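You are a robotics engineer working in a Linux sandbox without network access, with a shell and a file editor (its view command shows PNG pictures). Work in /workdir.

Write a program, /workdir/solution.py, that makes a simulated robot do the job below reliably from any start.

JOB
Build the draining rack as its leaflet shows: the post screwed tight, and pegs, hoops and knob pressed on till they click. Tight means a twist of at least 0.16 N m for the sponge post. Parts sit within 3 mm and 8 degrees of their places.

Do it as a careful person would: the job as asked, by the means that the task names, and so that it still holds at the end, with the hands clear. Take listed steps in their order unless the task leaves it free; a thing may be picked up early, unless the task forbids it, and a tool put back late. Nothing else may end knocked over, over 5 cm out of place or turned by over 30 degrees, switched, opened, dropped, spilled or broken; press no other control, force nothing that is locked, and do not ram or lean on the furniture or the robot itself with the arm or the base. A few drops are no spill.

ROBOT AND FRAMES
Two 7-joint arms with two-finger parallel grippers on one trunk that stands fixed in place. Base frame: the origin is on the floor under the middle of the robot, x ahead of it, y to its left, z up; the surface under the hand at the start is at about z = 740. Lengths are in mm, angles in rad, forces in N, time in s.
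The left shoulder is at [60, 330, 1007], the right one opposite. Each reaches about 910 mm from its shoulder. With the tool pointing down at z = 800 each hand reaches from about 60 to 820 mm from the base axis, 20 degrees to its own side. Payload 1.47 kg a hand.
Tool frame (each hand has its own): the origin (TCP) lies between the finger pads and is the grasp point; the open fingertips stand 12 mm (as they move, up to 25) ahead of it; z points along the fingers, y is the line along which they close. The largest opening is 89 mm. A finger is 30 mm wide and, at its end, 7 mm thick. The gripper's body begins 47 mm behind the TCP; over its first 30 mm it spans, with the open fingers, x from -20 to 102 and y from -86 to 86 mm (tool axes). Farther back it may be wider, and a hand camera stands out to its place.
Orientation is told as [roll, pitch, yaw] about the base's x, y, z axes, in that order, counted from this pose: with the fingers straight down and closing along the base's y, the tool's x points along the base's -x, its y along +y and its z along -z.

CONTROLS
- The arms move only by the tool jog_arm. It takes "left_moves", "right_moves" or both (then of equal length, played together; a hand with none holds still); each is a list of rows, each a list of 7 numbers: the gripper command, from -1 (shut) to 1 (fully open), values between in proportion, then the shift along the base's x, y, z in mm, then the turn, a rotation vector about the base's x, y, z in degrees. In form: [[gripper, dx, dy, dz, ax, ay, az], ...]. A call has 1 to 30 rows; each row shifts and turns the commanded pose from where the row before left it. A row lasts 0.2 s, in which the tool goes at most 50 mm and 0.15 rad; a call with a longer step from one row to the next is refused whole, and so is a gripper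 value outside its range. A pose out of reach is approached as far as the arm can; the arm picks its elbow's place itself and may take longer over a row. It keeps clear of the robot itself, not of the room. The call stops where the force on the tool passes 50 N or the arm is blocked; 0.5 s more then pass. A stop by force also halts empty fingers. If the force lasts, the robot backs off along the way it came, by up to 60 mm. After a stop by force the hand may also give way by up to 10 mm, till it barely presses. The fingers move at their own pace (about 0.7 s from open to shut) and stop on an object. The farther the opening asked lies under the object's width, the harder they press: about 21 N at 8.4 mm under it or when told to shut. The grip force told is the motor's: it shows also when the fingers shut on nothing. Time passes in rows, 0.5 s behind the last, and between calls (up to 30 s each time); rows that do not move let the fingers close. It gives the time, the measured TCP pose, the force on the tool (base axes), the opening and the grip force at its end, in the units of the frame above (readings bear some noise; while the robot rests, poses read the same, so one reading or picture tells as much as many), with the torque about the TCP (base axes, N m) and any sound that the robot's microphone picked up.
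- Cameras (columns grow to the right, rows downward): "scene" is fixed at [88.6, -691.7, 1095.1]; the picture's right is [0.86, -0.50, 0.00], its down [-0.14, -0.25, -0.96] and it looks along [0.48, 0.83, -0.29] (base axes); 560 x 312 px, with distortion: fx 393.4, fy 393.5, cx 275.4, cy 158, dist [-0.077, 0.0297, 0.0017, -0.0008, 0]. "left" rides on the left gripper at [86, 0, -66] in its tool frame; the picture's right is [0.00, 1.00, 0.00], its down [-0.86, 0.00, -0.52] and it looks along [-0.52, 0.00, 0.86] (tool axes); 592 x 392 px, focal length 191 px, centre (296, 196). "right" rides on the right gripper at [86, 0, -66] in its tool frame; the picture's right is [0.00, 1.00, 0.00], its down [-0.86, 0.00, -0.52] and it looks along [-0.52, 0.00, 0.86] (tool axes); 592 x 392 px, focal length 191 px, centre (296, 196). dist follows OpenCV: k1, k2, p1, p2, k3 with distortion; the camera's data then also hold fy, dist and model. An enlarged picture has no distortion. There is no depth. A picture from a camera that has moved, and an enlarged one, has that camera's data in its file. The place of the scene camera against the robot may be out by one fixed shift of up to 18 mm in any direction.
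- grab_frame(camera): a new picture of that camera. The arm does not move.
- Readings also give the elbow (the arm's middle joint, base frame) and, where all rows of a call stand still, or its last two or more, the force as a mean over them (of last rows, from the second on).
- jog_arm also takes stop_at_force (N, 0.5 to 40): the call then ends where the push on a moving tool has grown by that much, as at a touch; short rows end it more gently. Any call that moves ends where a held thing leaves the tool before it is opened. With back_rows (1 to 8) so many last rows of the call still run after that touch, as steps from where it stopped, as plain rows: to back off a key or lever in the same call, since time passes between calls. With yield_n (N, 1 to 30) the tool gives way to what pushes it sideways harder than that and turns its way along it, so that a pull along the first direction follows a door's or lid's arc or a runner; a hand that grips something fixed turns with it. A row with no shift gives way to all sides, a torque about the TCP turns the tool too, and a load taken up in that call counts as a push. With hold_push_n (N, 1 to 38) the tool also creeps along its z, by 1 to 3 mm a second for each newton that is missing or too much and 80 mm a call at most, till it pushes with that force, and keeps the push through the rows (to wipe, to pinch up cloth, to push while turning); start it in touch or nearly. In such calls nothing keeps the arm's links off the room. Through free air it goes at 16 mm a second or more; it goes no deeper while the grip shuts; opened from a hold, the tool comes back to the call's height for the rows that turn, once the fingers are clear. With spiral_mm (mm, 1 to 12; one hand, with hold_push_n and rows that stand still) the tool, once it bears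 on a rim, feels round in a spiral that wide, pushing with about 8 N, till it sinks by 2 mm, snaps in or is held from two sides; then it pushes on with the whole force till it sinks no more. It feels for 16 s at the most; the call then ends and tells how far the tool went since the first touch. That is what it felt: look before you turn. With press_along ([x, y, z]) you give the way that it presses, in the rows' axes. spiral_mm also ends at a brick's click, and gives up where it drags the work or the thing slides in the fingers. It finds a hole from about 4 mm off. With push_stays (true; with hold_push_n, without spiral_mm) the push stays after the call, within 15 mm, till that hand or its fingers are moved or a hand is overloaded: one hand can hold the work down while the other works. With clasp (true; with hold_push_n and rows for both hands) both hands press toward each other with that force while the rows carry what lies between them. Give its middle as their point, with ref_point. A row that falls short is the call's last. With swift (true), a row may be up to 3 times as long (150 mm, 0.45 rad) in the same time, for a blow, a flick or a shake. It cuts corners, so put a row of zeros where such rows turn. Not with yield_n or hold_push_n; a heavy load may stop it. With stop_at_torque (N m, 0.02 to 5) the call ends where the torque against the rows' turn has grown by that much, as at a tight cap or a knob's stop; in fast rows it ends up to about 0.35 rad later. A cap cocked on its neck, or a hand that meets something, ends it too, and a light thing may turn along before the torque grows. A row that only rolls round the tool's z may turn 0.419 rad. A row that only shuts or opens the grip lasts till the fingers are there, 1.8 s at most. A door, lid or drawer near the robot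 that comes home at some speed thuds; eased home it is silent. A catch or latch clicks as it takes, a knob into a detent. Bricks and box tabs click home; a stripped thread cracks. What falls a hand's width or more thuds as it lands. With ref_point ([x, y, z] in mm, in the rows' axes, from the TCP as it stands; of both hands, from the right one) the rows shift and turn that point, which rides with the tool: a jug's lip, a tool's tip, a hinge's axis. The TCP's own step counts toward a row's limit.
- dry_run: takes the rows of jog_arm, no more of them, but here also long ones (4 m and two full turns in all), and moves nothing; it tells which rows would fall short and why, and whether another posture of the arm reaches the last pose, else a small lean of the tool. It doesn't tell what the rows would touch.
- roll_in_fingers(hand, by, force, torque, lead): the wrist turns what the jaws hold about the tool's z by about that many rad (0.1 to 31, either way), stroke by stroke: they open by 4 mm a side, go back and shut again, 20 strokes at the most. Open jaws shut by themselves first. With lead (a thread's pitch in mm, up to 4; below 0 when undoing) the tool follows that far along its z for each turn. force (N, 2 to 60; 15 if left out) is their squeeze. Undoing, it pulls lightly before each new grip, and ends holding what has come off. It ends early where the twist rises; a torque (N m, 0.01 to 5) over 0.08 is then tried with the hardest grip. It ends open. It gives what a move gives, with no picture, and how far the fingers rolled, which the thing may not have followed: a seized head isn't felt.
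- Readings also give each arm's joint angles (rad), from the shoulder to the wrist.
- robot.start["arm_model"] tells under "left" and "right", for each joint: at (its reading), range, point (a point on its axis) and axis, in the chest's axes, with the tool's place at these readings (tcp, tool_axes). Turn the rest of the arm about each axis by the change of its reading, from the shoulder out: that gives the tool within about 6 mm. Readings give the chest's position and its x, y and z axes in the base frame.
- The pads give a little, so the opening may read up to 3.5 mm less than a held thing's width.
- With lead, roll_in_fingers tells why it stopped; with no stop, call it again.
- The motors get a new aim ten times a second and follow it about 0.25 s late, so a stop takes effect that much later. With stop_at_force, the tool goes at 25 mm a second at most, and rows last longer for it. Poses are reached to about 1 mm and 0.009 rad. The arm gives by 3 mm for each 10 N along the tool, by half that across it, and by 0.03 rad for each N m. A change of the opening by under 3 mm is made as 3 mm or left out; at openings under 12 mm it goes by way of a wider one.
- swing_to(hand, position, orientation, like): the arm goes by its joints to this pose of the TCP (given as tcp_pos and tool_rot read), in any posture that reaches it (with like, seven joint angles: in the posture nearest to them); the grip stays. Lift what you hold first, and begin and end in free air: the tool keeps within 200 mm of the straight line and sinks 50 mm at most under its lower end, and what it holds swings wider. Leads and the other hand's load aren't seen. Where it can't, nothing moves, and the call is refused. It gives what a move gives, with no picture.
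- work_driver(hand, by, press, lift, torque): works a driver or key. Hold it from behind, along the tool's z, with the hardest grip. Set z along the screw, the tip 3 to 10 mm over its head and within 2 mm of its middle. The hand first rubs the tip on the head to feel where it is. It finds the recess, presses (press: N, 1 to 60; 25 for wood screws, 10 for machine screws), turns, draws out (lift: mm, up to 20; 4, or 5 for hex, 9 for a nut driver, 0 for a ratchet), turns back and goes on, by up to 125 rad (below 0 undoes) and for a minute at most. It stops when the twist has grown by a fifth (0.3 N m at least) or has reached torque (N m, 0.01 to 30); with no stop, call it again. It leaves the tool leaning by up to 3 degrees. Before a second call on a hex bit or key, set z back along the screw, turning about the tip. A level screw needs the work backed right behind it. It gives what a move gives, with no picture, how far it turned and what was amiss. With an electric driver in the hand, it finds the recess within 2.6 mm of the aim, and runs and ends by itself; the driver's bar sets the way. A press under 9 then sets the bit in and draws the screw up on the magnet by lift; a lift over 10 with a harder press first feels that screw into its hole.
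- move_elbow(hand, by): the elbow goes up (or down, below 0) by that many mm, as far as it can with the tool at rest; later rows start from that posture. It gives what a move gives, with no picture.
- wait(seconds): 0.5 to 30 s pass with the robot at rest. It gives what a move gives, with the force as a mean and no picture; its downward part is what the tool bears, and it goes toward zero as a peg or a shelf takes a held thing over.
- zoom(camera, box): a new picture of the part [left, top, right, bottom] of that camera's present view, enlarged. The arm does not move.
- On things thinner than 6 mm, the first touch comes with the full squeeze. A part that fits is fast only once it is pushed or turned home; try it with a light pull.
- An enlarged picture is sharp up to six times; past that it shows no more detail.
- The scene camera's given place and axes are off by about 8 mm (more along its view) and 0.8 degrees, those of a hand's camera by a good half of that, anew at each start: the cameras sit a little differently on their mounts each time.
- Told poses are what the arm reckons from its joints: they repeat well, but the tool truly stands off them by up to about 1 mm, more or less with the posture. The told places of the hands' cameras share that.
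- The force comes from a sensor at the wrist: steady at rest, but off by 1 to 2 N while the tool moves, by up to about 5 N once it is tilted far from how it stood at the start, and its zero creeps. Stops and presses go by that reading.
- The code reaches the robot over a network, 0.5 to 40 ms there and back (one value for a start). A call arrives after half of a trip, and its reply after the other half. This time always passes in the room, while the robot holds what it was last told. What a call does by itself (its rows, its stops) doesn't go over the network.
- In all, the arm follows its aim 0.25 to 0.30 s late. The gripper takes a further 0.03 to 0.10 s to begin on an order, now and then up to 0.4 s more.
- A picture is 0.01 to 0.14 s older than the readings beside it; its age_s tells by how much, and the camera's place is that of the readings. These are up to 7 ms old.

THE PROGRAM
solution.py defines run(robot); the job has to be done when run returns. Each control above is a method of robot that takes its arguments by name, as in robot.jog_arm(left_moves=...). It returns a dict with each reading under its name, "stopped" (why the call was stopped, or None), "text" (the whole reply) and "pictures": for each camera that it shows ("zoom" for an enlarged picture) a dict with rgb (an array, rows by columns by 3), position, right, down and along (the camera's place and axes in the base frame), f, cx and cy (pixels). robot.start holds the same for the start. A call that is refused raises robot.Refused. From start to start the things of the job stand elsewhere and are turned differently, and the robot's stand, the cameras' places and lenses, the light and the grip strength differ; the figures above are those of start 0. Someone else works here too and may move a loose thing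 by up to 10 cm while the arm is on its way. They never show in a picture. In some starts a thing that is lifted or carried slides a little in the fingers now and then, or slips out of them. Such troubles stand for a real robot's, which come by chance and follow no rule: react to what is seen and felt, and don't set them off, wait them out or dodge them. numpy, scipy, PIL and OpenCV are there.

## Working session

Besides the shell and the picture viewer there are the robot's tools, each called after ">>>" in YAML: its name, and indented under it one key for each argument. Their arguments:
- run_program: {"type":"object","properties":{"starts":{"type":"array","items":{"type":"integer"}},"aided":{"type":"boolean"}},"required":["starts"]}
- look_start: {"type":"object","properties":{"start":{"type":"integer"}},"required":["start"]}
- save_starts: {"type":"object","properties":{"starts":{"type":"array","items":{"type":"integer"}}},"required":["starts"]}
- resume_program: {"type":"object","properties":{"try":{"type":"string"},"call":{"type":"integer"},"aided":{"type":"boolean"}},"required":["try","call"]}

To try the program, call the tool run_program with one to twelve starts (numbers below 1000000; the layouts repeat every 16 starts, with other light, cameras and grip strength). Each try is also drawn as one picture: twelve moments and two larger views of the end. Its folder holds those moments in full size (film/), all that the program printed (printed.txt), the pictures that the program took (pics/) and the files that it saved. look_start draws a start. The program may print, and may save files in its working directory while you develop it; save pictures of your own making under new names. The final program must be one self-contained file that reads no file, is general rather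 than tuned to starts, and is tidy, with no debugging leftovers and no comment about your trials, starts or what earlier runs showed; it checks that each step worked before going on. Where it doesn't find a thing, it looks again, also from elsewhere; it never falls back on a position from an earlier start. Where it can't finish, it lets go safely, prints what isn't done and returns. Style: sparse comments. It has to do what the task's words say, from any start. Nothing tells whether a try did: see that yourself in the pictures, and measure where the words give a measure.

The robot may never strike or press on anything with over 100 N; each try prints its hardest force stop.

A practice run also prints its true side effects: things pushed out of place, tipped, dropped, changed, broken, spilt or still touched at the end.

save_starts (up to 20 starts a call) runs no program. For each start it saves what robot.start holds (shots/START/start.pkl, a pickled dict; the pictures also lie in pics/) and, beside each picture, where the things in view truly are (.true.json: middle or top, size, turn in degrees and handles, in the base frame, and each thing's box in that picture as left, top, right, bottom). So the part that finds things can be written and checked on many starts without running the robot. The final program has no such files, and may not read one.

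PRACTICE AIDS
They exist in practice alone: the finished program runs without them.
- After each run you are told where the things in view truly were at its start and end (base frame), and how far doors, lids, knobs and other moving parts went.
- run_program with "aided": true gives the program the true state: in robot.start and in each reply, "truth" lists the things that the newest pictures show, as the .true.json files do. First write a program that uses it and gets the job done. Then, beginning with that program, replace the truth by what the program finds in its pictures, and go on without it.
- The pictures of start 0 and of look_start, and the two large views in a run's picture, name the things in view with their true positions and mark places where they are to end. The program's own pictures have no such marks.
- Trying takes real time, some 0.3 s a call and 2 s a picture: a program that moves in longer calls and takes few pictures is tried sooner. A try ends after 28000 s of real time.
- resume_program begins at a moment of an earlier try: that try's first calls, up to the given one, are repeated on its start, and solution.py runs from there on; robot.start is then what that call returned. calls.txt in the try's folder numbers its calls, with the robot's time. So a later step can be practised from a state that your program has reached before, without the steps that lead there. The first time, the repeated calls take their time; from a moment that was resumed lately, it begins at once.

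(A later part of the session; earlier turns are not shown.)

```bash
cd /workdir && cat src/h_job.py
```

```text
# ---------------------------------------------------------------- the job

SURVEY = [(480, 15, 110, -470), (650, 25, 110, -470), (650, 25, 320, -300), (650, 25, 520, -110), (480, 15, 520, -110), (480, 15, 320, -300)]
TWIST = 0.25                # N m; the post is tight from 0.16 on
STILL = np.eye(4)


def overhead(x, y, lean=0.0, z=1000.0):
    return join(np.array([x, y, z, 0, -np.radians(lean), np.pi]))


@lru_cache(None)
def part_skin(kind):
    return skin(kind.solids, 7)


class Job:
    def __init__(self, robot):
        readings = dict(robot.start)
        self.arms = [Arm(robot, readings, side) for side in ("left", "right")]
        self.planner = Planner(self.arms)
        self.base = self.leaflet = self.clutter = self.area = self.bounds = None
        self.loose = []
        self.fitted = []        # seats that have their part
        self.fast = []          # seats whose part has clicked or is screwed tight
        self.lost = None        # a part that isn't where it was last known to be
        self.found = None       # the part that was last found by a search
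        self.busy = None        # the arm at work
        self.move = None        # the move that it is making
        self.hold = None        # the pose, in its tool's frame, of the part that it holds

    # ------------------------------------------------------------ knowing where things are

    def rack(self):
        return [Part(seat.kind, self.base @ seat.pose) for seat in self.fitted]

    def fixtures(self):
        return [Part(BASE, self.base), self.leaflet]

    def things(self, *but):
        return self.fixtures() + self.rack() + [part for part in self.loose if part not in but]

    def terrain(self, *but):
        return Terrain(self.clutter, self.things(*but))

    def survey(self, z):
        self.park()
        views = []
        for x, lean, *sides in SURVEY:
            move_both(self.arms, [overhead(x, y, lean, z) for y in sides])
            views += [arm.look() for arm in self.arms]
        move_both(self.arms, [overhead(330, 450 * arm.outward) for arm in self.arms])
        return views

    def get_bearings(self):
        for z in (1000, 970, 1030):
            views = self.survey(z)
            for arm in self.arms:
                arm.white = table_colour([view for view in views if view.arm is arm])
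            quality, base = find_base(views, (400, -400), (880, 400))
            if quality > 0.25:
                break
        else:
            raise Trouble("the base is not to be seen")
        seen = [calibrate(arm, [view for view in views if view.arm is arm], base) for arm in self.arms]
        self.base = frame(seen[0][:3, :3], (*np.mean(seen, 0)[:2, 3], TABLE))
        for arm, pose in zip(self.arms, seen):
            arm.stand = shift(*(self.base - pose)[:3, 3])
        self.leaflet = Part(LEAFLET, find_leaflet(views, self.base))
        self.bounds = self.base[:2, 3] - (310, 390), self.base[:2, 3] + (290, 530)
        for kind, count in KIT.items():
            self.loose += locate(kind, views, *self.bounds, [Part(BASE, self.base)] + self.loose, count, kind.tilts[:1], 0.7)
        self.area = np.array([self.base[:2, 3]] + [part.middle[:2] for part in self.loose])
        self.clutter = clutter_map(views, self.things(), self.area[:, 0].min() - 20)

    def views_over(self, spot, points=None):
        """Three pictures of a place from well above it; enlarged ones, if points are given."""
        arm = self.busy if self.busy and spot[1] * self.busy.outward > -150 else self.arms[int(spot[1] < 0)]
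        if self.hold is not None:
            arm = self.busy
        else:
            self.employ(arm, 89)
        views = []
        for x, y in ((-20, -70), (-20, 70), (-120, 0)):
            self.travel(arm, overhead(np.clip(spot[0] + x, 300, 690), spot[1] + y, 25, 940))
            views.append(arm.look(points, 30))
        return views

    def search(self):
        """Looks for the lost part, first round about and then all over the table, and closely at whatever might be it."""
        kind, spot = self.lost.kind, self.lost.middle[:2]
        ground, others = Terrain(self.clutter, self.fixtures()), self.things()[2:]
        for z in (None, 980, 1020):
            views = self.survey(z) if z else self.views_over(spot)
            low, high = np.add(self.bounds, [[-100], [100]]) if z else (spot - 190, spot + 190)
            tried = []
            for score, guess in candidates(kind, views, low, high, others, ground):
                if score > 0.8 and len(tried) < 3 and not any(near(guess, pose, 40, 181) for pose in tried):
                    tried.append(guess.pose)
                    middle = guess.middle[:2]
                    close = self.views_over(middle, np.vstack(guess.solids))
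                    for score, part in candidates(kind, close, middle - 60, middle + 60, others, ground)[:1]:
                        if score > 1.2:
                            self.lost, self.found = None, settled(part)
                            self.loose.append(self.found)
                            return
        raise Trouble(f"the {kind.name} is nowhere to be seen")

    def sight_part(self, arm, part):
        """Corrects a loose part's pose by a close look."""
        view = arm.look(np.vstack(part.solids), 25)
        hidden = screens([view], part, self.things(part))
        pose, quality = refine(part, [view], hidden)
        if quality < (0.15 if part is self.found else 0.35):
            return False
        part.pose = pose
        if part.kind.marks and pose[2, 2] > 0.9:
            part.pose = true_turn(part, view, hidden[0])
            part.pose = refine(part, [view], hidden, (2, 1))[0]
        return True

    def sight_load(self, view):
        """Corrects the pose of the part in the hand, which may have slid along the pads or swung between them."""
        kind, centre, hidden = self.move.part.kind, self.move.grip.centre, view.hand()

        def attempt(slide):
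            def place(x):
                return self.hold @ centre @ nudge(slide) @ nudge(x) @ inv(centre)

            outline = Outline(view, kind.solids, kind.colour, lambda x: view.tool @ place(x), hidden, 0.08)
            x, quality = fit([outline], (2.5, 0.4, 1.2, 0.08 if kind is HOOP else 0.008, 0.05, 0.008), (5, 3, 2, 1))
            return quality - 0.06 * np.any(slide), place(x)

        slides = [(x, 0, z, 0, swing, 0) for x in (0, -7, 7) for z in (0, -5, -10, 5) for swing in (0, -0.2, 0.2)]
        quality, hold = max(map(attempt, slides), key=lambda result: result[0])
        if quality > 0.3:
            self.hold = hold

    def sight_rack(self, view, reaches=(4, 2, 1)):
        """Corrects the base's pose by its studs, its ring and the parts on it."""
        def place(x):
            return self.base @ nudge([*x[:3], 0, 0, x[3]])

        load = [] if self.hold is None else [Part(self.move.part.kind, view.tool @ self.hold)]
        rack = self.rack()
        close = load + rack + [part for part in self.loose if norm(part.middle - self.base[:3, 3]) < 300]
        hidden = view.hand() | view.cover([solid for part in close for solid in part.solids], 1 + view.f / 150)
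        outlines = [Outline(view, solids, "white", place, hidden, 0.08) for solids in (STUD_TOPS, RING_TOP)]
        for part, seat in zip(rack, self.fitted):
            hidden = screens([view], part, [other for other in close if other is not part])[0]
            outlines.append(Outline(view, placed(seat.pose, seat.kind.solids), seat.kind.colour, place, hidden, 0.2))
        x, quality = fit(outlines, (reaches[0], reaches[0], 0.7, 0.005 * reaches[0]), reaches)
        if quality > 0.35:
            self.base = place(x)
        return quality > 0.35

    def find_rack(self):
        """Finds the base again after it has been moved."""
        views = self.views_over(self.base[:2, 3])
        if sum(self.sight_rack(view, (8, 5, 3, 2)) for view in views) < 2:
            _, pose = find_base(views, self.base[:2, 3] - 130, self.base[:2, 3] + 130)
            if pose is not None:
                self.base = max(alike(BASE, pose), key=lambda pose: pose[:3, 0] @ self.base[:3, 0])
            if not sum(self.sight_rack(view, (8, 5, 3, 2)) for view in views):
                raise Trouble("the base is not to be seen")

    def sits(self, seat):
        """Whether a look shows the part in its seat."""
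        arm = self.busy
        self.travel(arm, shift(z=25) @ arm.pose @ shift(z=-30))
        view = arm.look(placed(self.base @ seat.pose, [np.vstack(seat.kind.solids)])[0], 55)
        self.sight_rack(view)
        part = Part(seat.kind, self.base @ seat.pose)
        others = [other for other in self.things() if norm((other.middle - part.middle)[:2]) > 3]
        solids = seat.kind.solids[-1:] if seat.kind is DIVIDER else seat.kind.solids
        outline = Outline(view, solids, seat.kind.colour, lambda x: shift(*x) @ part.pose, screens([view], part, others)[0])
        x, quality = fit([outline], (1, 1, 2), (3, 2, 1))
        if quality > 0.3 and norm(x) < 3:
            return True
        self.fitted.remove(seat)
        self.lost = part
        self.search()
        if near(self.found, part.pose, 4, 8):
            self.loose.remove(self.found)
            self.fitted.append(seat)
        return seat in self.fitted

    # ------------------------------------------------------------ getting about

    def travel(self, arm, goal):
        """Goes up, over whatever is in the way, and down to where the hand is still clear above a tool pose."""
        terrain = self.terrain()
        points = np.vstack(hand_skin(round(arm.opening), round(arm.asked if self.hold is None else arm.opening)))
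        if self.hold is not None:
            points = np.vstack([points, apply(self.hold, part_skin(self.move.part.kind))])
        start, change = arm.course(goal)
        way = start + change * np.linspace(0, 1, 4 * int(duration(change)) + 5)[:, None]
        poses = join(way)
        depth = np.maximum(terrain.depth(apply(poses, points), 22), terrain.depth(arm.wrist(poses)[:, None], "wrist") + 45)
        top = way[:, 2] + np.maximum(depth + 15, 0)
        way[:, 2] = np.minimum(np.maximum.accumulate(top), np.maximum.accumulate(top[::-1])[::-1])
        reach = arm.wrist(join(way)) - arm.pivots[0]
        way[:, :2] -= 1.1 * unit(reach[:, :2]) * np.maximum(norm(reach, axis=1, keepdims=True) - STRETCH + 4, 0)
        stopped = arm.jog(arm.rows(paced([start, way[0]], 1.5)) + arm.rows(paced(way)))
        self.check_load()
        if stopped or norm(arm.pose[:3, 3] - way[-1, :3]) > 12:
            self.planner.failed.append((arm, goal))
            raise Trouble(f"the {arm.side} hand did not get through ({stopped or 'it fell short'})")

    def rise(self):
        if self.busy:
            self.travel(self.busy, self.busy.pose)

    def park(self):
        if self.busy:
            self.rise()
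            self.busy.asked = 89.0
            self.travel(self.busy, overhead(330, 450 * self.busy.outward))
        self.busy = None

    def employ(self, arm, opening):
        """Gets an empty hand ready, with the other one out of its way."""
        if self.busy is arm:
            self.rise()
        else:
            self.park()
        self.busy, arm.asked = arm, float(opening)

    def check_load(self):
        if self.hold is not None and self.busy.opening < min(0.5 * self.move.grip.width, 8):
            self.lost, self.hold = Part(self.move.part.kind, self.busy.pose @ self.hold), None
            raise Trouble(f"the {self.lost.kind.name} has slipped out of the fingers")

    # ------------------------------------------------------------ handling parts

    def rests(self, kind, terrain, tilts):
        spots = terrain.free_spots(self.area, self.base[:2, 3] - (170, 0), 3)
        return [shift(*spot) @ turn(Z, yaw) @ kind.rest(tilt) for spot in spots for tilt in tilts for yaw in kind.turns(tilt, 45)]

    def plan(self, part, seat, detour, *without):
        terrain = self.terrain(part, *without)
        rests = self.rests(part.kind, terrain, part.kind.tilts[:2]) if detour else ()
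        return self.planner.plan(part, terrain, self.busy, self.base @ seat.pose, rests)

    def choose(self, parts, seat):
        """The best next move for filling a seat; if every part for it is hemmed in, a neighbour goes out of the way."""
        for detour, most in ((False, 6), (True, 30)):
            move = min((self.plan(part, seat, detour) for part in parts), key=lambda move: move.cost)
            if move.cost < most:
                return move
        for part in parts:
            neighbours = sorted((other for other in self.loose if other is not part), key=lambda other: norm(other.middle - part.middle))
            for count, other in enumerate(neighbours[:5], 1):
                if np.isfinite(self.plan(part, seat, True, *neighbours[:count]).cost):
                    rests = self.rests(other.kind, self.terrain(), other.kind.tilts[:1])
                    move = self.planner.plan(other, self.terrain(other), self.busy, None, rests)
                    if np.isfinite(move.cost):
                        return move
        self.park()
        raise Trouble(f"no {seat.kind.name} is within reach")

    def pick(self, move):
        """Takes the part, unless a close look shows that the move has to be planned anew."""
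        arm, part, grip, expected = move.arm, move.part, move.grip, move.part.pose
        self.employ(arm, grip.gap)
        self.travel(arm, shift(z=40) @ move.pick @ shift(z=-50))
        if not self.sight_part(arm, part):
            self.loose.remove(part)
            self.lost = part
            return False
        tool = part.pose @ inv(expected) @ move.pick
        if norm((tool - move.pick)[:3, 3]) > 6 or norm(turn_between(tool, move.pick)) > 0.12:
            return False
        self.travel(arm, tool)
        self.found = None
        self.planner.failed.append((arm, tool))
        if arm.move(tool, 5, stop_at_force=7):
            raise Trouble(f"the fingers met something on the way to the {part.kind.name}")
        miss = (inv(arm.pose) @ tool)[:3, 3] * (1, 0, 1)
        arm.grip(0)
        if not -3 < arm.opening - grip.width < 3 + 0.3 * abs(grip.skew):
            arm.grip(grip.gap)
            raise Trouble(f"the fingers did not shut on the {part.kind.name}")
        self.planner.failed.pop()
        self.loose.remove(part)
        self.move, self.hold = move, shift(*miss) @ inv(grip.pose)
        return True

    def release(self, arm):
        self.check_load()
        arm.grip(max(self.move.grip.width + 14, arm.opening + 10))
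        self.hold = None

    def put_down(self, arm, rest):
        kind = self.move.part.kind
        self.travel(arm, rest @ inv(self.hold))
        self.sight_load(arm.look(apply(arm.pose @ self.hold, part_skin(kind)), 25))
        arm.move(shift(z=10) @ rest @ inv(self.hold), stop_at_force=7)
        arm.lower(20, 3)
        self.release(arm)
        self.loose.append(Part(kind, rest))

    def set_aside(self):
        """Puts what the hand holds on a free piece of table."""
        kind, terrain = self.move.part.kind, self.terrain()
        rests = np.array([alike(kind, rest) for rest in self.rests(kind, terrain, kind.tilts)])
        openings = self.move.grip.width, self.move.grip.gap
        arm, tool = self.planner.best([self.busy], rests @ inv(self.hold), openings, terrain, shift(z=3))
        self.put_down(arm, tool @ self.hold)

    def insert(self, arm, seat):
        """Brings the held part to its seat and lets it down till it sits."""
        def aim(above=0.0):
            return shift(z=above) @ self.base @ seat.pose @ heading @ inv(self.hold)

        def height():
            self.check_load()
            return (arm.pose - aim())[2, 3]

        heading = inv(self.base @ seat.pose) @ self.move.goal
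        hover, sunk = seat.entry + 10, 8.5 if seat.kind is POST else 5.5
        self.travel(arm, aim(hover))
        if seat.kind is POST:
            before = arm.pose
            arm.jog(arm.rolls(2.6))
            heading = heading @ turn(Z, np.degrees(turn_between(before, arm.pose)[2]))
        for _ in range(4):
            arm.move(aim(hover), stop_at_force=7)
            self.check_load()
            expected = aim()
            view = arm.look(np.vstack([apply(pose, part_skin(seat.kind)) for pose in (arm.pose @ self.hold, self.base @ seat.pose)]), 55)
            self.sight_load(view)
            if not self.sight_rack(view):
                self.find_rack()
            if norm((aim() - expected)[:3, 3]) > 5 or norm((aim(hover) - arm.pose)[:3, 3]) > 12:
                self.planner.best([arm], aim(1), (self.move.grip.width, self.move.grip.gap), self.terrain(), STILL)
                self.travel(arm, aim(hover))
                continue
            for above in (hover - 3, hover - 6):
                arm.move(aim(above))
            arm.heard = ""
            arm.lower(seat.entry + 9, 5)
            if height() > sunk:
                arm.jog(arm.rows(np.array([arm.pose] * 11)), hold_push_n=8, spiral_mm=4, press_along=[0, 0, -1])
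            if height() <= sunk:
                return
            arm.move(shift(z=hover - height()) @ arm.pose)
        self.planner.failed.append((arm, aim()))
        raise Trouble(f"the {seat.kind.name} does not go onto its seat")

    def press(self, seat):
        """Presses a part home with the shut fingertips; tells whether it clicked."""
        def top():
            return self.base @ seat.pose @ shift(z=seat.kind.height)

        before = top()
        arm, tool = self.planner.best(self.arms, alike(PEG, before)[:, None] @ FINGERTIPS, (0,), self.terrain(), shift(z=12))
        self.employ(arm, 0)
        self.travel(arm, shift(z=30) @ tool)
        self.sight_rack(arm.look(apply(self.base @ seat.pose, part_skin(seat.kind)), 55))
        arm.move(shift(z=8) @ top() @ inv(before) @ tool, 2, stop_at_force=7)
        arm.heard = ""
        arm.lower(50, 34)
        return bool(arm.heard)

    # ------------------------------------------------------------ the post

    def draw_near(self, seat):
        """Hooks the ring and draws the base in until an upright hand can get over the post's stud."""
        for _ in range(3):
            offset = min(((arm.pivots[0] - (self.base @ seat.pose)[:3, 3]) * (1, 1, 0) for arm in self.arms), key=norm)
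            if norm(offset) < 690:
                return
            ring = self.base @ shift(*RING, FLOOR + 3)
            arm, tool = self.planner.best(self.arms, alike(PEG, ring) @ FINGERTIPS[0], (0,), self.terrain(), shift(z=10))
            self.employ(arm, 0)
            self.travel(arm, shift(z=60) @ tool)
            if self.sight_rack(arm.look(apply(self.base, RING_TOP[0]), 80)):
                tool = self.base @ shift(*RING, FLOOR + 3) @ inv(ring) @ tool
                arm.move(tool, stop_at_force=5)
                arm.move(shift(*unit(offset) * (norm(offset) - 682 + 16)) @ arm.pose, 12, stop_at_force=18)
                arm.move(shift(*unit(offset) * -5) @ arm.pose)
                self.base = shift(*unit(offset) * (norm(offset) - 682)) @ self.base
            self.find_rack()

    def screw(self, arm):
        """Runs the post down its thread by rolling the wrist, with a fresh grip for each stroke."""
        for stroke in range(7):
            before = arm.twist(arm.pose[:3, 3])
            arm.jog(arm.rolls(-2.7), hold_push_n=5)
            self.check_load()
            place = arm.pose[:3, 3]
            if stroke == 6 or stroke > 2 and arm.twist(place) - before > 0.06:
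                return
            arm.grip(30)
            arm.move(shift(z=3) @ arm.pose)
            arm.jog(arm.rolls(2.7))
            arm.move(frame(arm.pose[:3, :3], place))
            arm.grip(0)

    def tighten(self, seat):
        """Turns the post by its knurled foot until the wrist feels the twist; tells whether it has."""
        shaft = Part(replace(POST, solids=POST.solids[2:]), self.base @ seat.pose)
        terrain = Terrain(self.clutter, [thing for thing in self.things() if thing.kind is not POST] + [shaft])
        tools, middle = alike(POST, shaft.pose)[:, None] @ np.array([grip.pose for grip in FOOT_GRIPS]), shaft.pose[:3, 3]
        arm, tool = self.planner.best(self.arms, tools, (30, 44), terrain, STILL, about(middle, -20), about(middle, -40))
        self.employ(arm, 44)
        self.travel(arm, shift(z=20) @ tool @ shift(z=-30))
        self.sight_rack(arm.look(np.vstack(shaft.solids), 55))
        tool, middle = self.base @ seat.pose @ inv(shaft.pose) @ tool, (self.base @ seat.pose)[:3, 3]
        self.travel(arm, tool)
        if arm.move(tool, stop_at_force=7):
            self.planner.failed.append((arm, tool))
            raise Trouble("the fingers met something on the way to the post's foot")
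        idle, twists = arm.twist(middle), [0.0, 0.0]
        arm.grip(0)
        while len(twists) < 20 and twists[-1] < TWIST:
            arm.move(about(middle, -2.2) @ arm.pose, 2)
            twists.append(arm.twist(middle) - idle)
        arm.grip(44)
        return twists[-1] > TWIST or np.mean(twists[-6:]) > 0.8 * TWIST

    # ------------------------------------------------------------ one step, and all of them

    def fill(self, seat):
        """Makes one move towards filling a seat."""
        parts = [part for part in self.loose if part.kind is seat.kind]
        if not parts:
            self.lost = Part(seat.kind, self.base)
            return
        if seat.kind is POST and not parts[0].astray:
            self.draw_near(seat)
        move = self.choose([part for part in parts if part.astray] or parts, seat)
        arm = move.arm
        if not self.pick(move):
            return
        if not move.final:
            self.put_down(arm, move.goal)
            return
        self.insert(arm, seat)
        if seat.kind is POST:
            self.screw(arm)
        if seat.click and not arm.heard:
            arm.lower(30, 24)
        if seat.click and arm.heard:
            self.fast.append(seat)
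        self.release(arm)
        self.fitted.append(seat)

    def do(self, seat):
        troubles = 0
        for _ in range(30):
            try:
                self.rise()
                if self.hold is not None:
                    self.set_aside()
                elif self.lost:
                    self.search()
                elif seat not in self.fitted:
                    self.fill(seat)
                elif not self.sits(seat):
                    self.fast = [other for other in self.fast if other is not seat]
                elif seat in self.fast or not (seat.click or seat.kind is POST):
                    return
                elif self.press(seat) if seat.click else self.tighten(seat):
                    self.fast.append(seat)
            except Trouble as trouble:
                print(f"{seat.kind.name}: {trouble}")
                troubles += 1
                if troubles > 5:
                    break
        raise Trouble(f"the {seat.kind.name} could not be fitted")

    def let_go(self):
        """Ends with both hands empty and clear, whatever has happened."""
        for _ in range(3):
            try:
                if self.hold is not None:
                    self.set_aside()
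                self.park()
                return
            except Trouble as trouble:
                print(f"While letting go: {trouble}")


def run(robot):
    job, todo = Job(robot), list(STEPS)
    try:
        job.get_bearings()
        while todo:
            job.do(todo[0])
            todo.pop(0)
        print("The rack is built.")
    except Trouble as trouble:
        print(f"Stopped: {trouble}. Not done:", ", ".join(seat.kind.name for seat in todo))
    finally:
        job.let_go()
```

```bash
cd /workdir && cat src/d_vision.py src/e_find.py
```

```text
# ---------------------------------------------------------------- pictures

EDGE_WEIGHTS = {"green": (-1, 1, 0), "red": (1, -1, 0), "orange": (1, -0.5, -0.5), "yellow": (0.5, 0.5, -1), "blue": (-1, 0, 1),
                "grey": (-0.3, -0.4, -0.2), "black": (-0.3, -0.4, -0.2), "white": (0.3, 0.4, 0.2)}
HUES = {"red": (1.2, -0.17), "orange": (0.58, -0.6), "yellow": (0.12, -0.8), "green": (-0.46, -0.8), "blue": (-0.33, 0.5)}


def ramp(value, zero, one):
    return np.clip((value - zero) / (one - zero), 0, 1)


class View:
    """A picture from a hand's camera."""

    def __init__(self, arm, picture):
        self.arm, self.rgb = arm, picture["rgb"]
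        self.f, self.centre = picture["f"], np.array([picture["cx"], picture["cy"]]) - 0.5
        u, _, v = np.linalg.svd(np.array([picture["right"], picture["down"], picture["along"]]).T)
        self.told = frame(u @ v, picture["position"])
        self.opening = arm.opening
        self.smooth = cv2.GaussianBlur(self.rgb.astype(np.float32), (0, 0), 0.7)

    @property
    def pose(self):
        return self.arm.stand @ self.told @ self.arm.mount

    @property
    def tool(self):
        return self.arm.stand @ self.told @ inv(LENS)

    def pixels(self, points):
        return points[..., :2] / np.maximum(points[..., 2:], 5) * self.f + self.centre

    def project(self, points):
        return self.pixels(apply(inv(self.pose), points))

    def contains(self, pixels, border=3):
        return ((pixels > border) & (pixels < np.array(self.rgb.shape[1::-1]) - 1 - border)).all(-1)

    def cover(self, solids, grow=0):
        """The pixels that these solids cover."""
        mask, to_camera = np.zeros(self.rgb.shape[:2], np.uint8), inv(self.pose)
        for solid in solids:
            corners = apply(to_camera, solid)
            if corners[:, 2].max() > 5:
                cv2.fillConvexPoly(mask, cv2.convexHull(np.round(self.pixels(corners) * 8).astype(np.int32)), 1, shift=3)
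        return cv2.dilate(mask, disc(grow))

    def hand(self):
        return self.cover(placed(self.tool, gripper_solids(self.opening)), 2 + self.f / 100)

    def shows(self, colour):
        """How much each pixel looks like this colour, from 0 to 1; "thing" is whatever is not table, floor or wall."""
        rgb = self.smooth / np.float32(self.arm.white) + 0.03
        light, chroma = rgb.mean(2), np.log(rgb[..., ::2] / rgb[..., 1:2])
        depth = norm(chroma, axis=2)

        def hue(nominal, tolerance):
            return ramp(angle_between(unit(chroma), unit(np.array(nominal))), tolerance + 10, tolerance)

        if colour in HUES:
            return hue(HUES[colour], 25 if colour == "blue" else 10) * ramp(depth / norm(HUES[colour]), 0.2, 0.5)
        if colour in ("grey", "black"):
            return (ramp(light, 0.8, 0.68) if colour == "grey" else ramp(light, 0.65, 0.45)) * ramp(depth, 0.5, 0.3)
        ground = cv2.medianBlur(np.uint8(np.clip(light * 150, 0, 255)), 2 * int(self.f / 20) + 1) / 150
        grain = ramp(cv2.GaussianBlur(abs(light - ground) / (ground + 0.05), (0, 0), self.f / 160), 0.02, 0.08)
        if colour == "steel":
            return grain * ramp(cv2.dilate(depth, disc(2)), 0.35, 0.22) * ramp(cv2.GaussianBlur(light, (0, 0), 2), 0.5, 0.65)
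        return np.maximum(ramp(light, 0.6, 0.45), np.maximum(grain, ramp(depth, 0.2, 0.35)) * (1 - hue((0.5, -0.85), 15) * ramp(depth, 0.1, 0.2)))


def disc(radius):
    return cv2.getStructuringElement(cv2.MORPH_ELLIPSE, (2 * int(radius) + 1,) * 2)


def sample(image, pixels):
    pixels = np.float32(pixels).reshape(len(pixels), -1, 2)
    return cv2.remap(image, pixels[..., 0], pixels[..., 1], cv2.INTER_LINEAR, borderMode=cv2.BORDER_REPLICATE)


class Outline:
    """The outline of some solids in one view. place(x) gives their pose for the parameters x of a fit."""

    def __init__(self, view, solids, colour, place, hidden=None, error=0.15):
        self.view, self.solids, self.place, self.error = view, solids, place, error
        self.hidden = view.hand() if hidden is None else hidden
        self.image = view.smooth @ np.float32(EDGE_WEIGHTS[colour]) if colour in EDGE_WEIGHTS else view.smooth

    def to_camera(self, x):
        return inv(self.view.pose) @ self.place(x)

    def trace(self, x):
        """Points on the visible outline, their pixels and the outward normals there."""
        view, to_camera = self.view, self.to_camera(x)
        self.scale = view.f / max(apply(to_camera, np.mean([s.mean(0) for s in self.solids], 0))[2], 50)
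        points, normals, union = [], [], np.zeros(view.rgb.shape[:2], np.uint8)
        for solid in self.solids:
            pixels = view.pixels(apply(to_camera, solid))
            order = cv2.convexHull(np.float32(pixels), returnPoints=False)[:, 0]
            cv2.fillConvexPoly(union, np.round(pixels[order] * 8).astype(np.int32), 1, shift=3)
            order = np.r_[order, order[0]]
            sides = np.diff(pixels[order], axis=0)
            length = np.r_[0, np.cumsum(norm(sides, axis=1))]
            at = np.linspace(0, length[-1], int(np.clip(length[-1] / max(2, self.scale), 6, 300)), endpoint=False) + 1e-3
            points.append(np.stack([np.interp(at, length, column) for column in solid[order].T], 1))
            normals.append(unit(sides[np.searchsorted(length[:-1], at) - 1][:, ::-1] * (1, -1)))
        points, normals = np.vstack(points), np.vstack(normals)
        pixels = view.pixels(apply(to_camera, points))
        seen = (view.contains(pixels) & (sample(union, np.round(pixels + 1.6 * normals))[:, 0] == 0)
                & (sample(self.hidden, np.round(pixels))[:, 0] == 0))
        return points[seen], pixels[seen], normals[seen]

    def match(self, x, reach):
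        """Looks for an edge within reach (mm) of each outline point."""
        self.points, pixels, self.normals = self.trace(x)
        self.edges, self.strength = pixels, np.zeros(len(pixels))
        if not len(pixels):
            return
        reach = max(2, round(reach * self.scale))
        steps = np.arange(-reach - 1, reach + 1.1, 0.5)
        values = sample(self.image, pixels[:, None] + self.normals[:, None] * steps[:, None])
        drop, steps = values[:, :-4] - values[:, 4:], steps[2:-2]
        if drop.ndim == 3:
            drop = norm(drop, axis=2) / 2
        best = np.argmax(drop * np.exp(-0.5 * (steps / reach) ** 2), 1).clip(1, len(steps) - 2)
        before, self.strength, after = (drop[np.arange(len(best)), best + k] for k in (-1, 0, 1))
        peak = np.clip(0.5 * (before - after) / np.minimum(before - 2 * self.strength + after, -1e-6), -1, 1)
        self.edges = pixels + self.normals * (steps[best] + 0.5 * peak)[:, None]

    def misfit(self, x):
        pixels = self.view.pixels(apply(self.to_camera(x), self.points))
        return ((pixels - self.edges) * self.normals).sum(1) / self.scale

    def agrees(self, x):
        return (self.strength > 5) & (abs(self.misfit(x)) < max(0.5, 0.8 / self.scale))


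def fit(outlines, spread, reaches=(4, 2, 1)):
    """Parameters, each expected within its spread of zero, that lay the outlines on edges; and the share that lies on one."""
    spread, x = np.array(spread, float), np.zeros(len(spread))
    for reach in reaches:
        for outline in outlines:
            outline.match(x * spread, reach)

        def misfit(x):
            return np.concatenate([outline.misfit(x * spread) for outline in outlines])

        trust = np.concatenate([np.clip(o.strength / 10 - 0.3, 0, 1) / (len(o.points) + 15) / o.error ** 2 for o in outlines])
        now = misfit(x)
        slope = np.array([misfit(x + 0.01 * e) - now if e @ spread else 0 * now for e in np.eye(len(x))]).T / 0.01
        step = np.zeros(len(x))
        for width in reach / np.array([1, 2, 3, 4, 4, 4]):
            weight = trust / (1 + ((now + slope @ step) / width) ** 2) ** 2
            step = -np.linalg.solve(slope.T * weight @ slope + np.eye(len(x)), slope.T @ (weight * now) + x)
        x = x + step
    agree = np.concatenate([outline.agrees(x * spread) for outline in outlines])
    return x * spread, agree.sum() / (len(agree) + 4)


# ---------------------------------------------------------------- finding things

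CELL = 4.0
UNSEEN = np.float32(0.4)    # the share of a colour that is granted to what a view can't see


def volume(views, colour, low, high, layers, hidden):
    """For each cell above a patch of table: how much the views show the colour there, and the weight of those that see it."""
    size = tuple(int(n) for n in (np.subtract(high, low)[::-1] // CELL + 1))
    total = np.zeros((layers, size[1], size[0], 2), np.float32)
    for view, mask in zip(views, hidden):
        seen = np.float32(mask == 0)
        image = np.dstack([np.float32(view.shows(colour)) * seen, seen])
        lens = np.array([[view.f, 0, view.centre[0]], [0, view.f, view.centre[1]], [0, 0, 1]]) @ inv(view.pose)[:3]
        for layer in range(layers):
            plane = np.array([[0, CELL, low[0]], [CELL, 0, low[1]], [0, 0, TABLE + (layer + 0.5) * CELL], [0, 0, 1]])
            total[layer] += cv2.warpPerspective(image, lens @ plane, size, flags=cv2.INTER_LINEAR | cv2.WARP_INVERSE_MAP)
    return total[..., 0] / (total[..., 1] + 0.05), total[..., 1]


def probes(solids):
    """Points inside some solids on the table, and points on the table around them."""
    shares = (0.94, 0.8) if np.ptp(solids[0][:, 0]) > 200 else (0.65, 0.3)
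    inside = np.vstack([s.mean(0) + share * (s[::len(s) // 10 * 2 + 1] - s.mean(0)) for s in solids for share in shares])
    print_ = np.zeros((400, 400), np.uint8)
    for solid in solids:
        if solid[:, 2].min() < TABLE + 20:
            cv2.fillConvexPoly(print_, cv2.convexHull(np.int32(solid[:, :2] + 200)), 1)
    around = cv2.findContours(cv2.dilate(print_, disc(9)), cv2.RETR_EXTERNAL, cv2.CHAIN_APPROX_NONE)[0][0][:, 0] - 200
    around = around[::len(around) // 24]
    return inside, np.c_[around, np.full(len(around), TABLE + 5)]


def guesses(kind, tilts, views, hidden, low, high):
    """Poses at which the pictures show this kind's colour and shape, the best first."""
    margin = 170 if kind is BASE else 70
    low, high = np.subtract(low, margin), np.add(high, margin)
    layers = int(max(apply(kind.rest(tilt), np.vstack(kind.solids))[:, 2].max() for tilt in tilts) - TABLE) // int(CELL) + 2
    filled, _ = volume(views, kind.colour, low, high, layers, hidden)
    edge = int(margin // CELL)
    cells = np.argwhere(filled[:4, edge:-edge, edge:-edge].max(0) > 0.3) + edge
    found = []
    for tilt in tilts if len(cells) else ():
        shapes = probes(placed(kind.rest(tilt), kind.solids))
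        poses = turn(Z, kind.turns(tilt, 4 if kind is BASE else 10))
        scores = []
        for pose in poses:
            steps = [np.int32(np.round((apply(pose, points) - (0, 0, TABLE + CELL / 2)) / CELL)) for points in shapes]
            inside, around = (filled[s[:, 2].clip(0), cells[:, :1] + s[:, 0], cells[:, 1:] + s[:, 1]].mean(1) for s in steps)
            scores.append(inside - 0.8 * around)
        best, score = np.argmax(scores, 0), np.max(scores, 0)
        while score.max() > 0.25:
            k = score.argmax()
            found.append((score[k], shift(*(low + cells[k] * CELL)) @ poses[best[k]] @ kind.rest(tilt)))
            score[norm(cells - cells[k], axis=1) * CELL < (100 if kind is BASE else 18)] = 0
    return sorted(found, key=lambda guess: -guess[0])


def moved(pose, centre):
    """The pose as a function of a small shift and a turn about a centre."""
    return lambda x: shift(*centre) @ nudge(x) @ shift(*-centre) @ pose


def refine(part, views, hidden, reaches=(6, 4, 2, 1)):
    """The part's pose as its outline shows it, and the share of the outline that agrees."""
    place = moved(part.pose, part.middle)
    spread = (6, 6, 0, 0, 0, 0.15 if part.kind.folds or part.pose[2, 2] ** 2 < 0.9 else 0)
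    x, quality = fit([Outline(view, part.kind.solids, part.kind.colour, place, mask) for view, mask in zip(views, hidden)],
                     np.multiply((1.5, 1.5, 1, 0.05, 0.05, 0.05), len(views)) if part.astray else spread, reaches)
    return place(x), quality


def screens(views, part, others):
    """For each view, the pixels in which the hand or another part may hide this part's outline."""
    masks = []
    for view in views:
        eye = view.pose[:3, 3]
        front = [o for o in others if o.kind in KIT and (o.kind.colour == part.kind.colour or norm(o.middle - eye) < norm(part.middle - eye) + 10)]
        masks.append(view.hand() | view.cover([solid for other in front for solid in other.solids], 1 + view.f / 150))
    return masks


def overlap(a, b):
    corners = [np.vstack([s for s in part.solids])[:, :2] for part in (a, b)]
    return cv2.intersectConvexConvex(*(cv2.convexHull(np.float32(c)) for c in corners))[0] > 60


def locate(kind, views, low, high, others, count, tilts, least):
    """Up to count parts of a kind that lie within a patch of table, apart from the other parts."""
    hidden = [view.hand() for view in views]
    fits = []
    for score, pose in guesses(kind, tilts, views, hidden, low, high):
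        part = Part(kind, pose)
        if len(fits) < 2 * count + 4 and not any(overlap(part, other) for other in others):
            part.pose, quality = refine(part, views, screens(views, part, others))
            fits.append((score, quality, part))
    found = []
    for score, quality, part in sorted(fits, key=lambda f: -f[0] - f[1]):
        if score + quality > least and not any(overlap(part, other) for other in others + found):
            found.append(part)
    return found[:count]


def colour_test(kind, views, others, ground):
    """A function that tells for points in space how much all views show this kind's colour there."""
    images = []
    for view in views:
        image = np.float32(view.shows(kind.colour))
        for other in others:
            if other.kind in KIT:
                cover = view.cover(other.solids, 1) > 0
                image[cover] = np.maximum(image[cover] * (other.kind.colour != kind.colour), UNSEEN)
        images.append(np.pad(np.where(view.hand(), UNSEEN, image)[1:-1, 1:-1], 1, constant_values=UNSEEN))

    def shown(points):
        colour = np.mean([sample(image, view.project(points)) for view, image in zip(views, images)], 0)
        return colour - np.clip(ground.depth(points[..., None, :], 0) / 10 - 0.3, 0, 1)

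    return shown


@lru_cache(None)
def core(kind):
    """Some points just under a part's surface."""
    points = np.vstack([0.85 * (skin([solid], 4) - solid.mean(0)) + solid.mean(0) for solid in kind.solids])
    return np.random.default_rng(0).permutation(points)[:120]


def strays(kind, shown, low, high):
    """Parts that may lie anyhow, on or against other things: random poses climb towards where the kind's colour is shown."""
    dice, middle = np.random.default_rng(0), core(kind).mean(0)
    points = core(kind) - middle
    slabs = np.moveaxis(np.mgrid[low[0]:high[0]:CELL, low[1]:high[1]:CELL, TABLE + 3:TABLE + 120:CELL], 0, -1)
    cells = np.vstack([slab[shown(slab) > 0.6] for slab in slabs])
    if not len(cells):
        return []
    rotations = Rotation.from_quat(dice.normal(size=(12000, 4))).as_matrix()
    poses = frame(rotations, dice.choice(cells, 12000) - (rotations @ dice.choice(points, 12000)[..., None])[..., 0])
    scores = shown(apply(poses, points)).mean(1)
    for count, size in zip(np.geomspace(1500, 150, 160), np.geomspace(5, 0.4, 160)):
        best = np.argsort(-scores)[:int(count)]
        steps = size * dice.normal(size=(2, len(best), 3))
        tries = poses[best] @ frame(spin(steps[0] / norm(points, axis=1).max()), steps[1])
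        score = shown(apply(tries, points)).mean(1)
        poses, scores = np.where((score > scores[best])[:, None, None], tries, poses[best]), np.maximum(score, scores[best])
    parts = []
    for pose in poses[np.argsort(-scores)] @ shift(*-middle):
        if len(parts) < 8 and not any(near(part, pose, 15, 30) for part in parts):
            parts.append(Part(kind, pose, True))
    return parts


def near(part, pose, distance, degrees):
    """Whether a part lies within this distance and angle of a pose, whatever its turn about its own axis."""
    return norm(part.middle - Part(part.kind, pose).middle) < distance and angle_between(part.pose[:3, 2], pose[:3, 2]) < degrees


def settled(part):
    """The part as it rests on the bare table, if its pose is close to that."""
    for tilt in part.kind.tilts:
        ahead = part.pose[:, 2 if tilt % 180 else 0]
        rest = Part(part.kind, turn(Z, np.degrees(np.arctan2(ahead[1], ahead[0]))) @ part.kind.rest(tilt))
        rest.pose = shift(*(part.middle - rest.middle)[:2]) @ rest.pose
        if near(part, rest.pose, 3.5, 10):
            return rest
    return part


def contrast(solids, pose, view, hidden):
    """How strongly a view shows edges along the outline of some solids."""
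    outline = Outline(view, solids, None, lambda x: pose, hidden)
    outline.match(None, 0.5)
    return np.sum(np.sqrt(np.maximum(outline.strength, 0))) / (len(outline.strength) + 10)


def true_turn(part, view, hidden):
    """The part's pose, turned to where its marks lie on edges."""
    poses = part.pose @ turn(Z, wrap(part.kind.turns(0, 2), 360 / part.kind.folds))
    return max(poses, key=lambda pose: contrast(part.kind.marks, pose, view, hidden))


def rate(part, views, others):
    """Refines a part's pose and tells how well its outline, and the opening at one of its ends, agree with the views."""
    hidden = screens(views, part, others)
    part.pose = refine(part, views, hidden, (3, 2, 1))[0]
    marks = []
    for view, mask in zip(views, hidden):
        pose, quality = refine(part, [view], [mask], (2, 1))
        if part.kind.mouth:
            height, radius = part.kind.mouth
            eye = unit(apply(inv(pose), view.pose[:3, 3]) - height * Z)
            if eye[2] * (1 if height else -1) > 0.3:
                quality += 0.15 * np.clip(contrast([lathe(height, height + 0.1, radius)], pose, view, mask) - 1.2, -1, 1)
        marks.append(quality)
    return np.mean(marks)


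def candidates(kind, views, low, high, others, ground):
    """Where a part of this kind may be, however it lies: scores up to about 2 and parts, the best first."""
    shown = colour_test(kind, views, others, ground)
    parts = locate(kind, views, low, high, others, 3, kind.tilts, 0.5) + strays(kind, shown, low, high)
    if kind.mouth:
        parts += [replace(part, pose=part.pose @ kind.overturn) for part in parts]
    scores = [rate(part, views, others) + shown(apply(part.pose, core(kind))[None]).mean() + 0.05 * (not part.astray) for part in parts]
    return sorted(zip(scores, parts), key=lambda pair: -pair[0])


def find_base(views, low, high):
    """The base's pose to within some millimetres; its ring and studs tell which way round it lies."""
    hidden = [view.hand() for view in views]
    fits = []
    for _, pose in guesses(BASE, (0,), views, hidden, low, high)[:3]:
        for way in (0, 180):
            places, quality = [], 0
            for view, mask in zip(views, hidden):
                place = moved(pose @ turn(Z, way), pose[:3, 3])
                x, share = fit([Outline(view, [TRAY], "grey", place, mask), Outline(view, STUD_TOPS + RING_TOP, "white", place, mask)],
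                               (10, 10, 0, 0, 0, 0.05), (14, 8, 4, 2))
                places.append(x)
                quality += share / len(views)
            fits.append((quality, place(np.median(places, 0))))
    return max(fits, key=lambda f: f[0], default=(0, None))


def find_leaflet(views, base):
    """The leaflet leans behind the base: on its plane the prints in all views fall together."""
    across, up = np.meshgrid(np.arange(-270, 271, 3.0), np.arange(3, 130, 3.0))
    sheet = np.stack([up * np.sin(LEAFLET_LEAN), across, up * np.cos(LEAFLET_LEAN)], -1)
    images = [np.dstack([np.log(view.smooth.mean(2) + 10), np.float32(view.hand() == 0)]) for view in views]

    def agreement(pose):
        prints = []
        for view, image in zip(views, images):
            pixels = view.project(apply(pose, sheet))
            light, free = np.moveaxis(sample(image, pixels), 2, 0)
            prints.append(np.tanh(10 * (light - cv2.GaussianBlur(light, (0, 0), 2))) * free * view.contains(pixels, 8))
        return (np.sum(prints, 0) ** 2 - np.sum(np.square(prints), 0)).mean(0)

    pose = shift(base[0, 3] + 125, base[1, 3], TABLE)
    for steps in ([shift(x) for x in range(-60, 121, 4)], turn(Z, np.arange(-8, 8.1)), [shift(x) for x in range(-6, 7, 2)]):
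        pose = max((pose @ step for step in steps), key=lambda pose: agreement(pose).sum())
    columns = agreement(pose)
    columns = np.convolve(np.minimum(columns, np.median(columns) / 2), np.ones(131), "same")
    return pose @ shift(y=np.mean(across[0, columns > 0.985 * columns.max()]))


def calibrate(arm, views, base):
    """Finds how the camera sits on this hand, from the fingers and the base. Gives the base's pose as this arm sees it."""
    def seen_from(view, pose):
        return lambda x: view.pose @ inv(nudge(x[:6])) @ inv(view.pose) @ pose(x)

    def tray(x):
        return shift(*x[6:9]) @ base @ turn(Z, x[9])

    for reaches in ((12, 8, 5), (4, 3, 2, 1)):
        outlines = []
        for view in views:
            root = view.cover(placed(view.tool, [box((-20, 20), (-90, 90), (-60, fingertip(view.opening) - 33))]))
            outlines += [Outline(view, finger_solids(view.opening), "black", seen_from(view, lambda x, tool=view.tool: tool), root, 0.2),
                         Outline(view, STUD_TOPS + RING_TOP, "white", seen_from(view, tray), None, 0.25)]
            if reaches[0] > 10:
                outlines.append(Outline(view, [TRAY], "grey", seen_from(view, tray), None, 1))
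        x, _ = fit(outlines, [5] * 3 + [0.012] * 3 + [8, 8, 0.5, 2], reaches)
        base, arm.mount = tray(x), arm.mount @ nudge(x[:6])
    return base


def table_colour(views):
    spots = np.array([(x, y, TABLE) for x in range(450, 760, 10) for y in range(-300, 300, 10)])
    colours = np.vstack([sample(view.smooth, pixels[view.contains(pixels)])[:, 0] for view in views for pixels in [view.project(spots)]])
    order = np.argsort(colours.sum(1))
    return np.median(colours[order[int(0.55 * len(order)):int(0.9 * len(order))]], 0)
```

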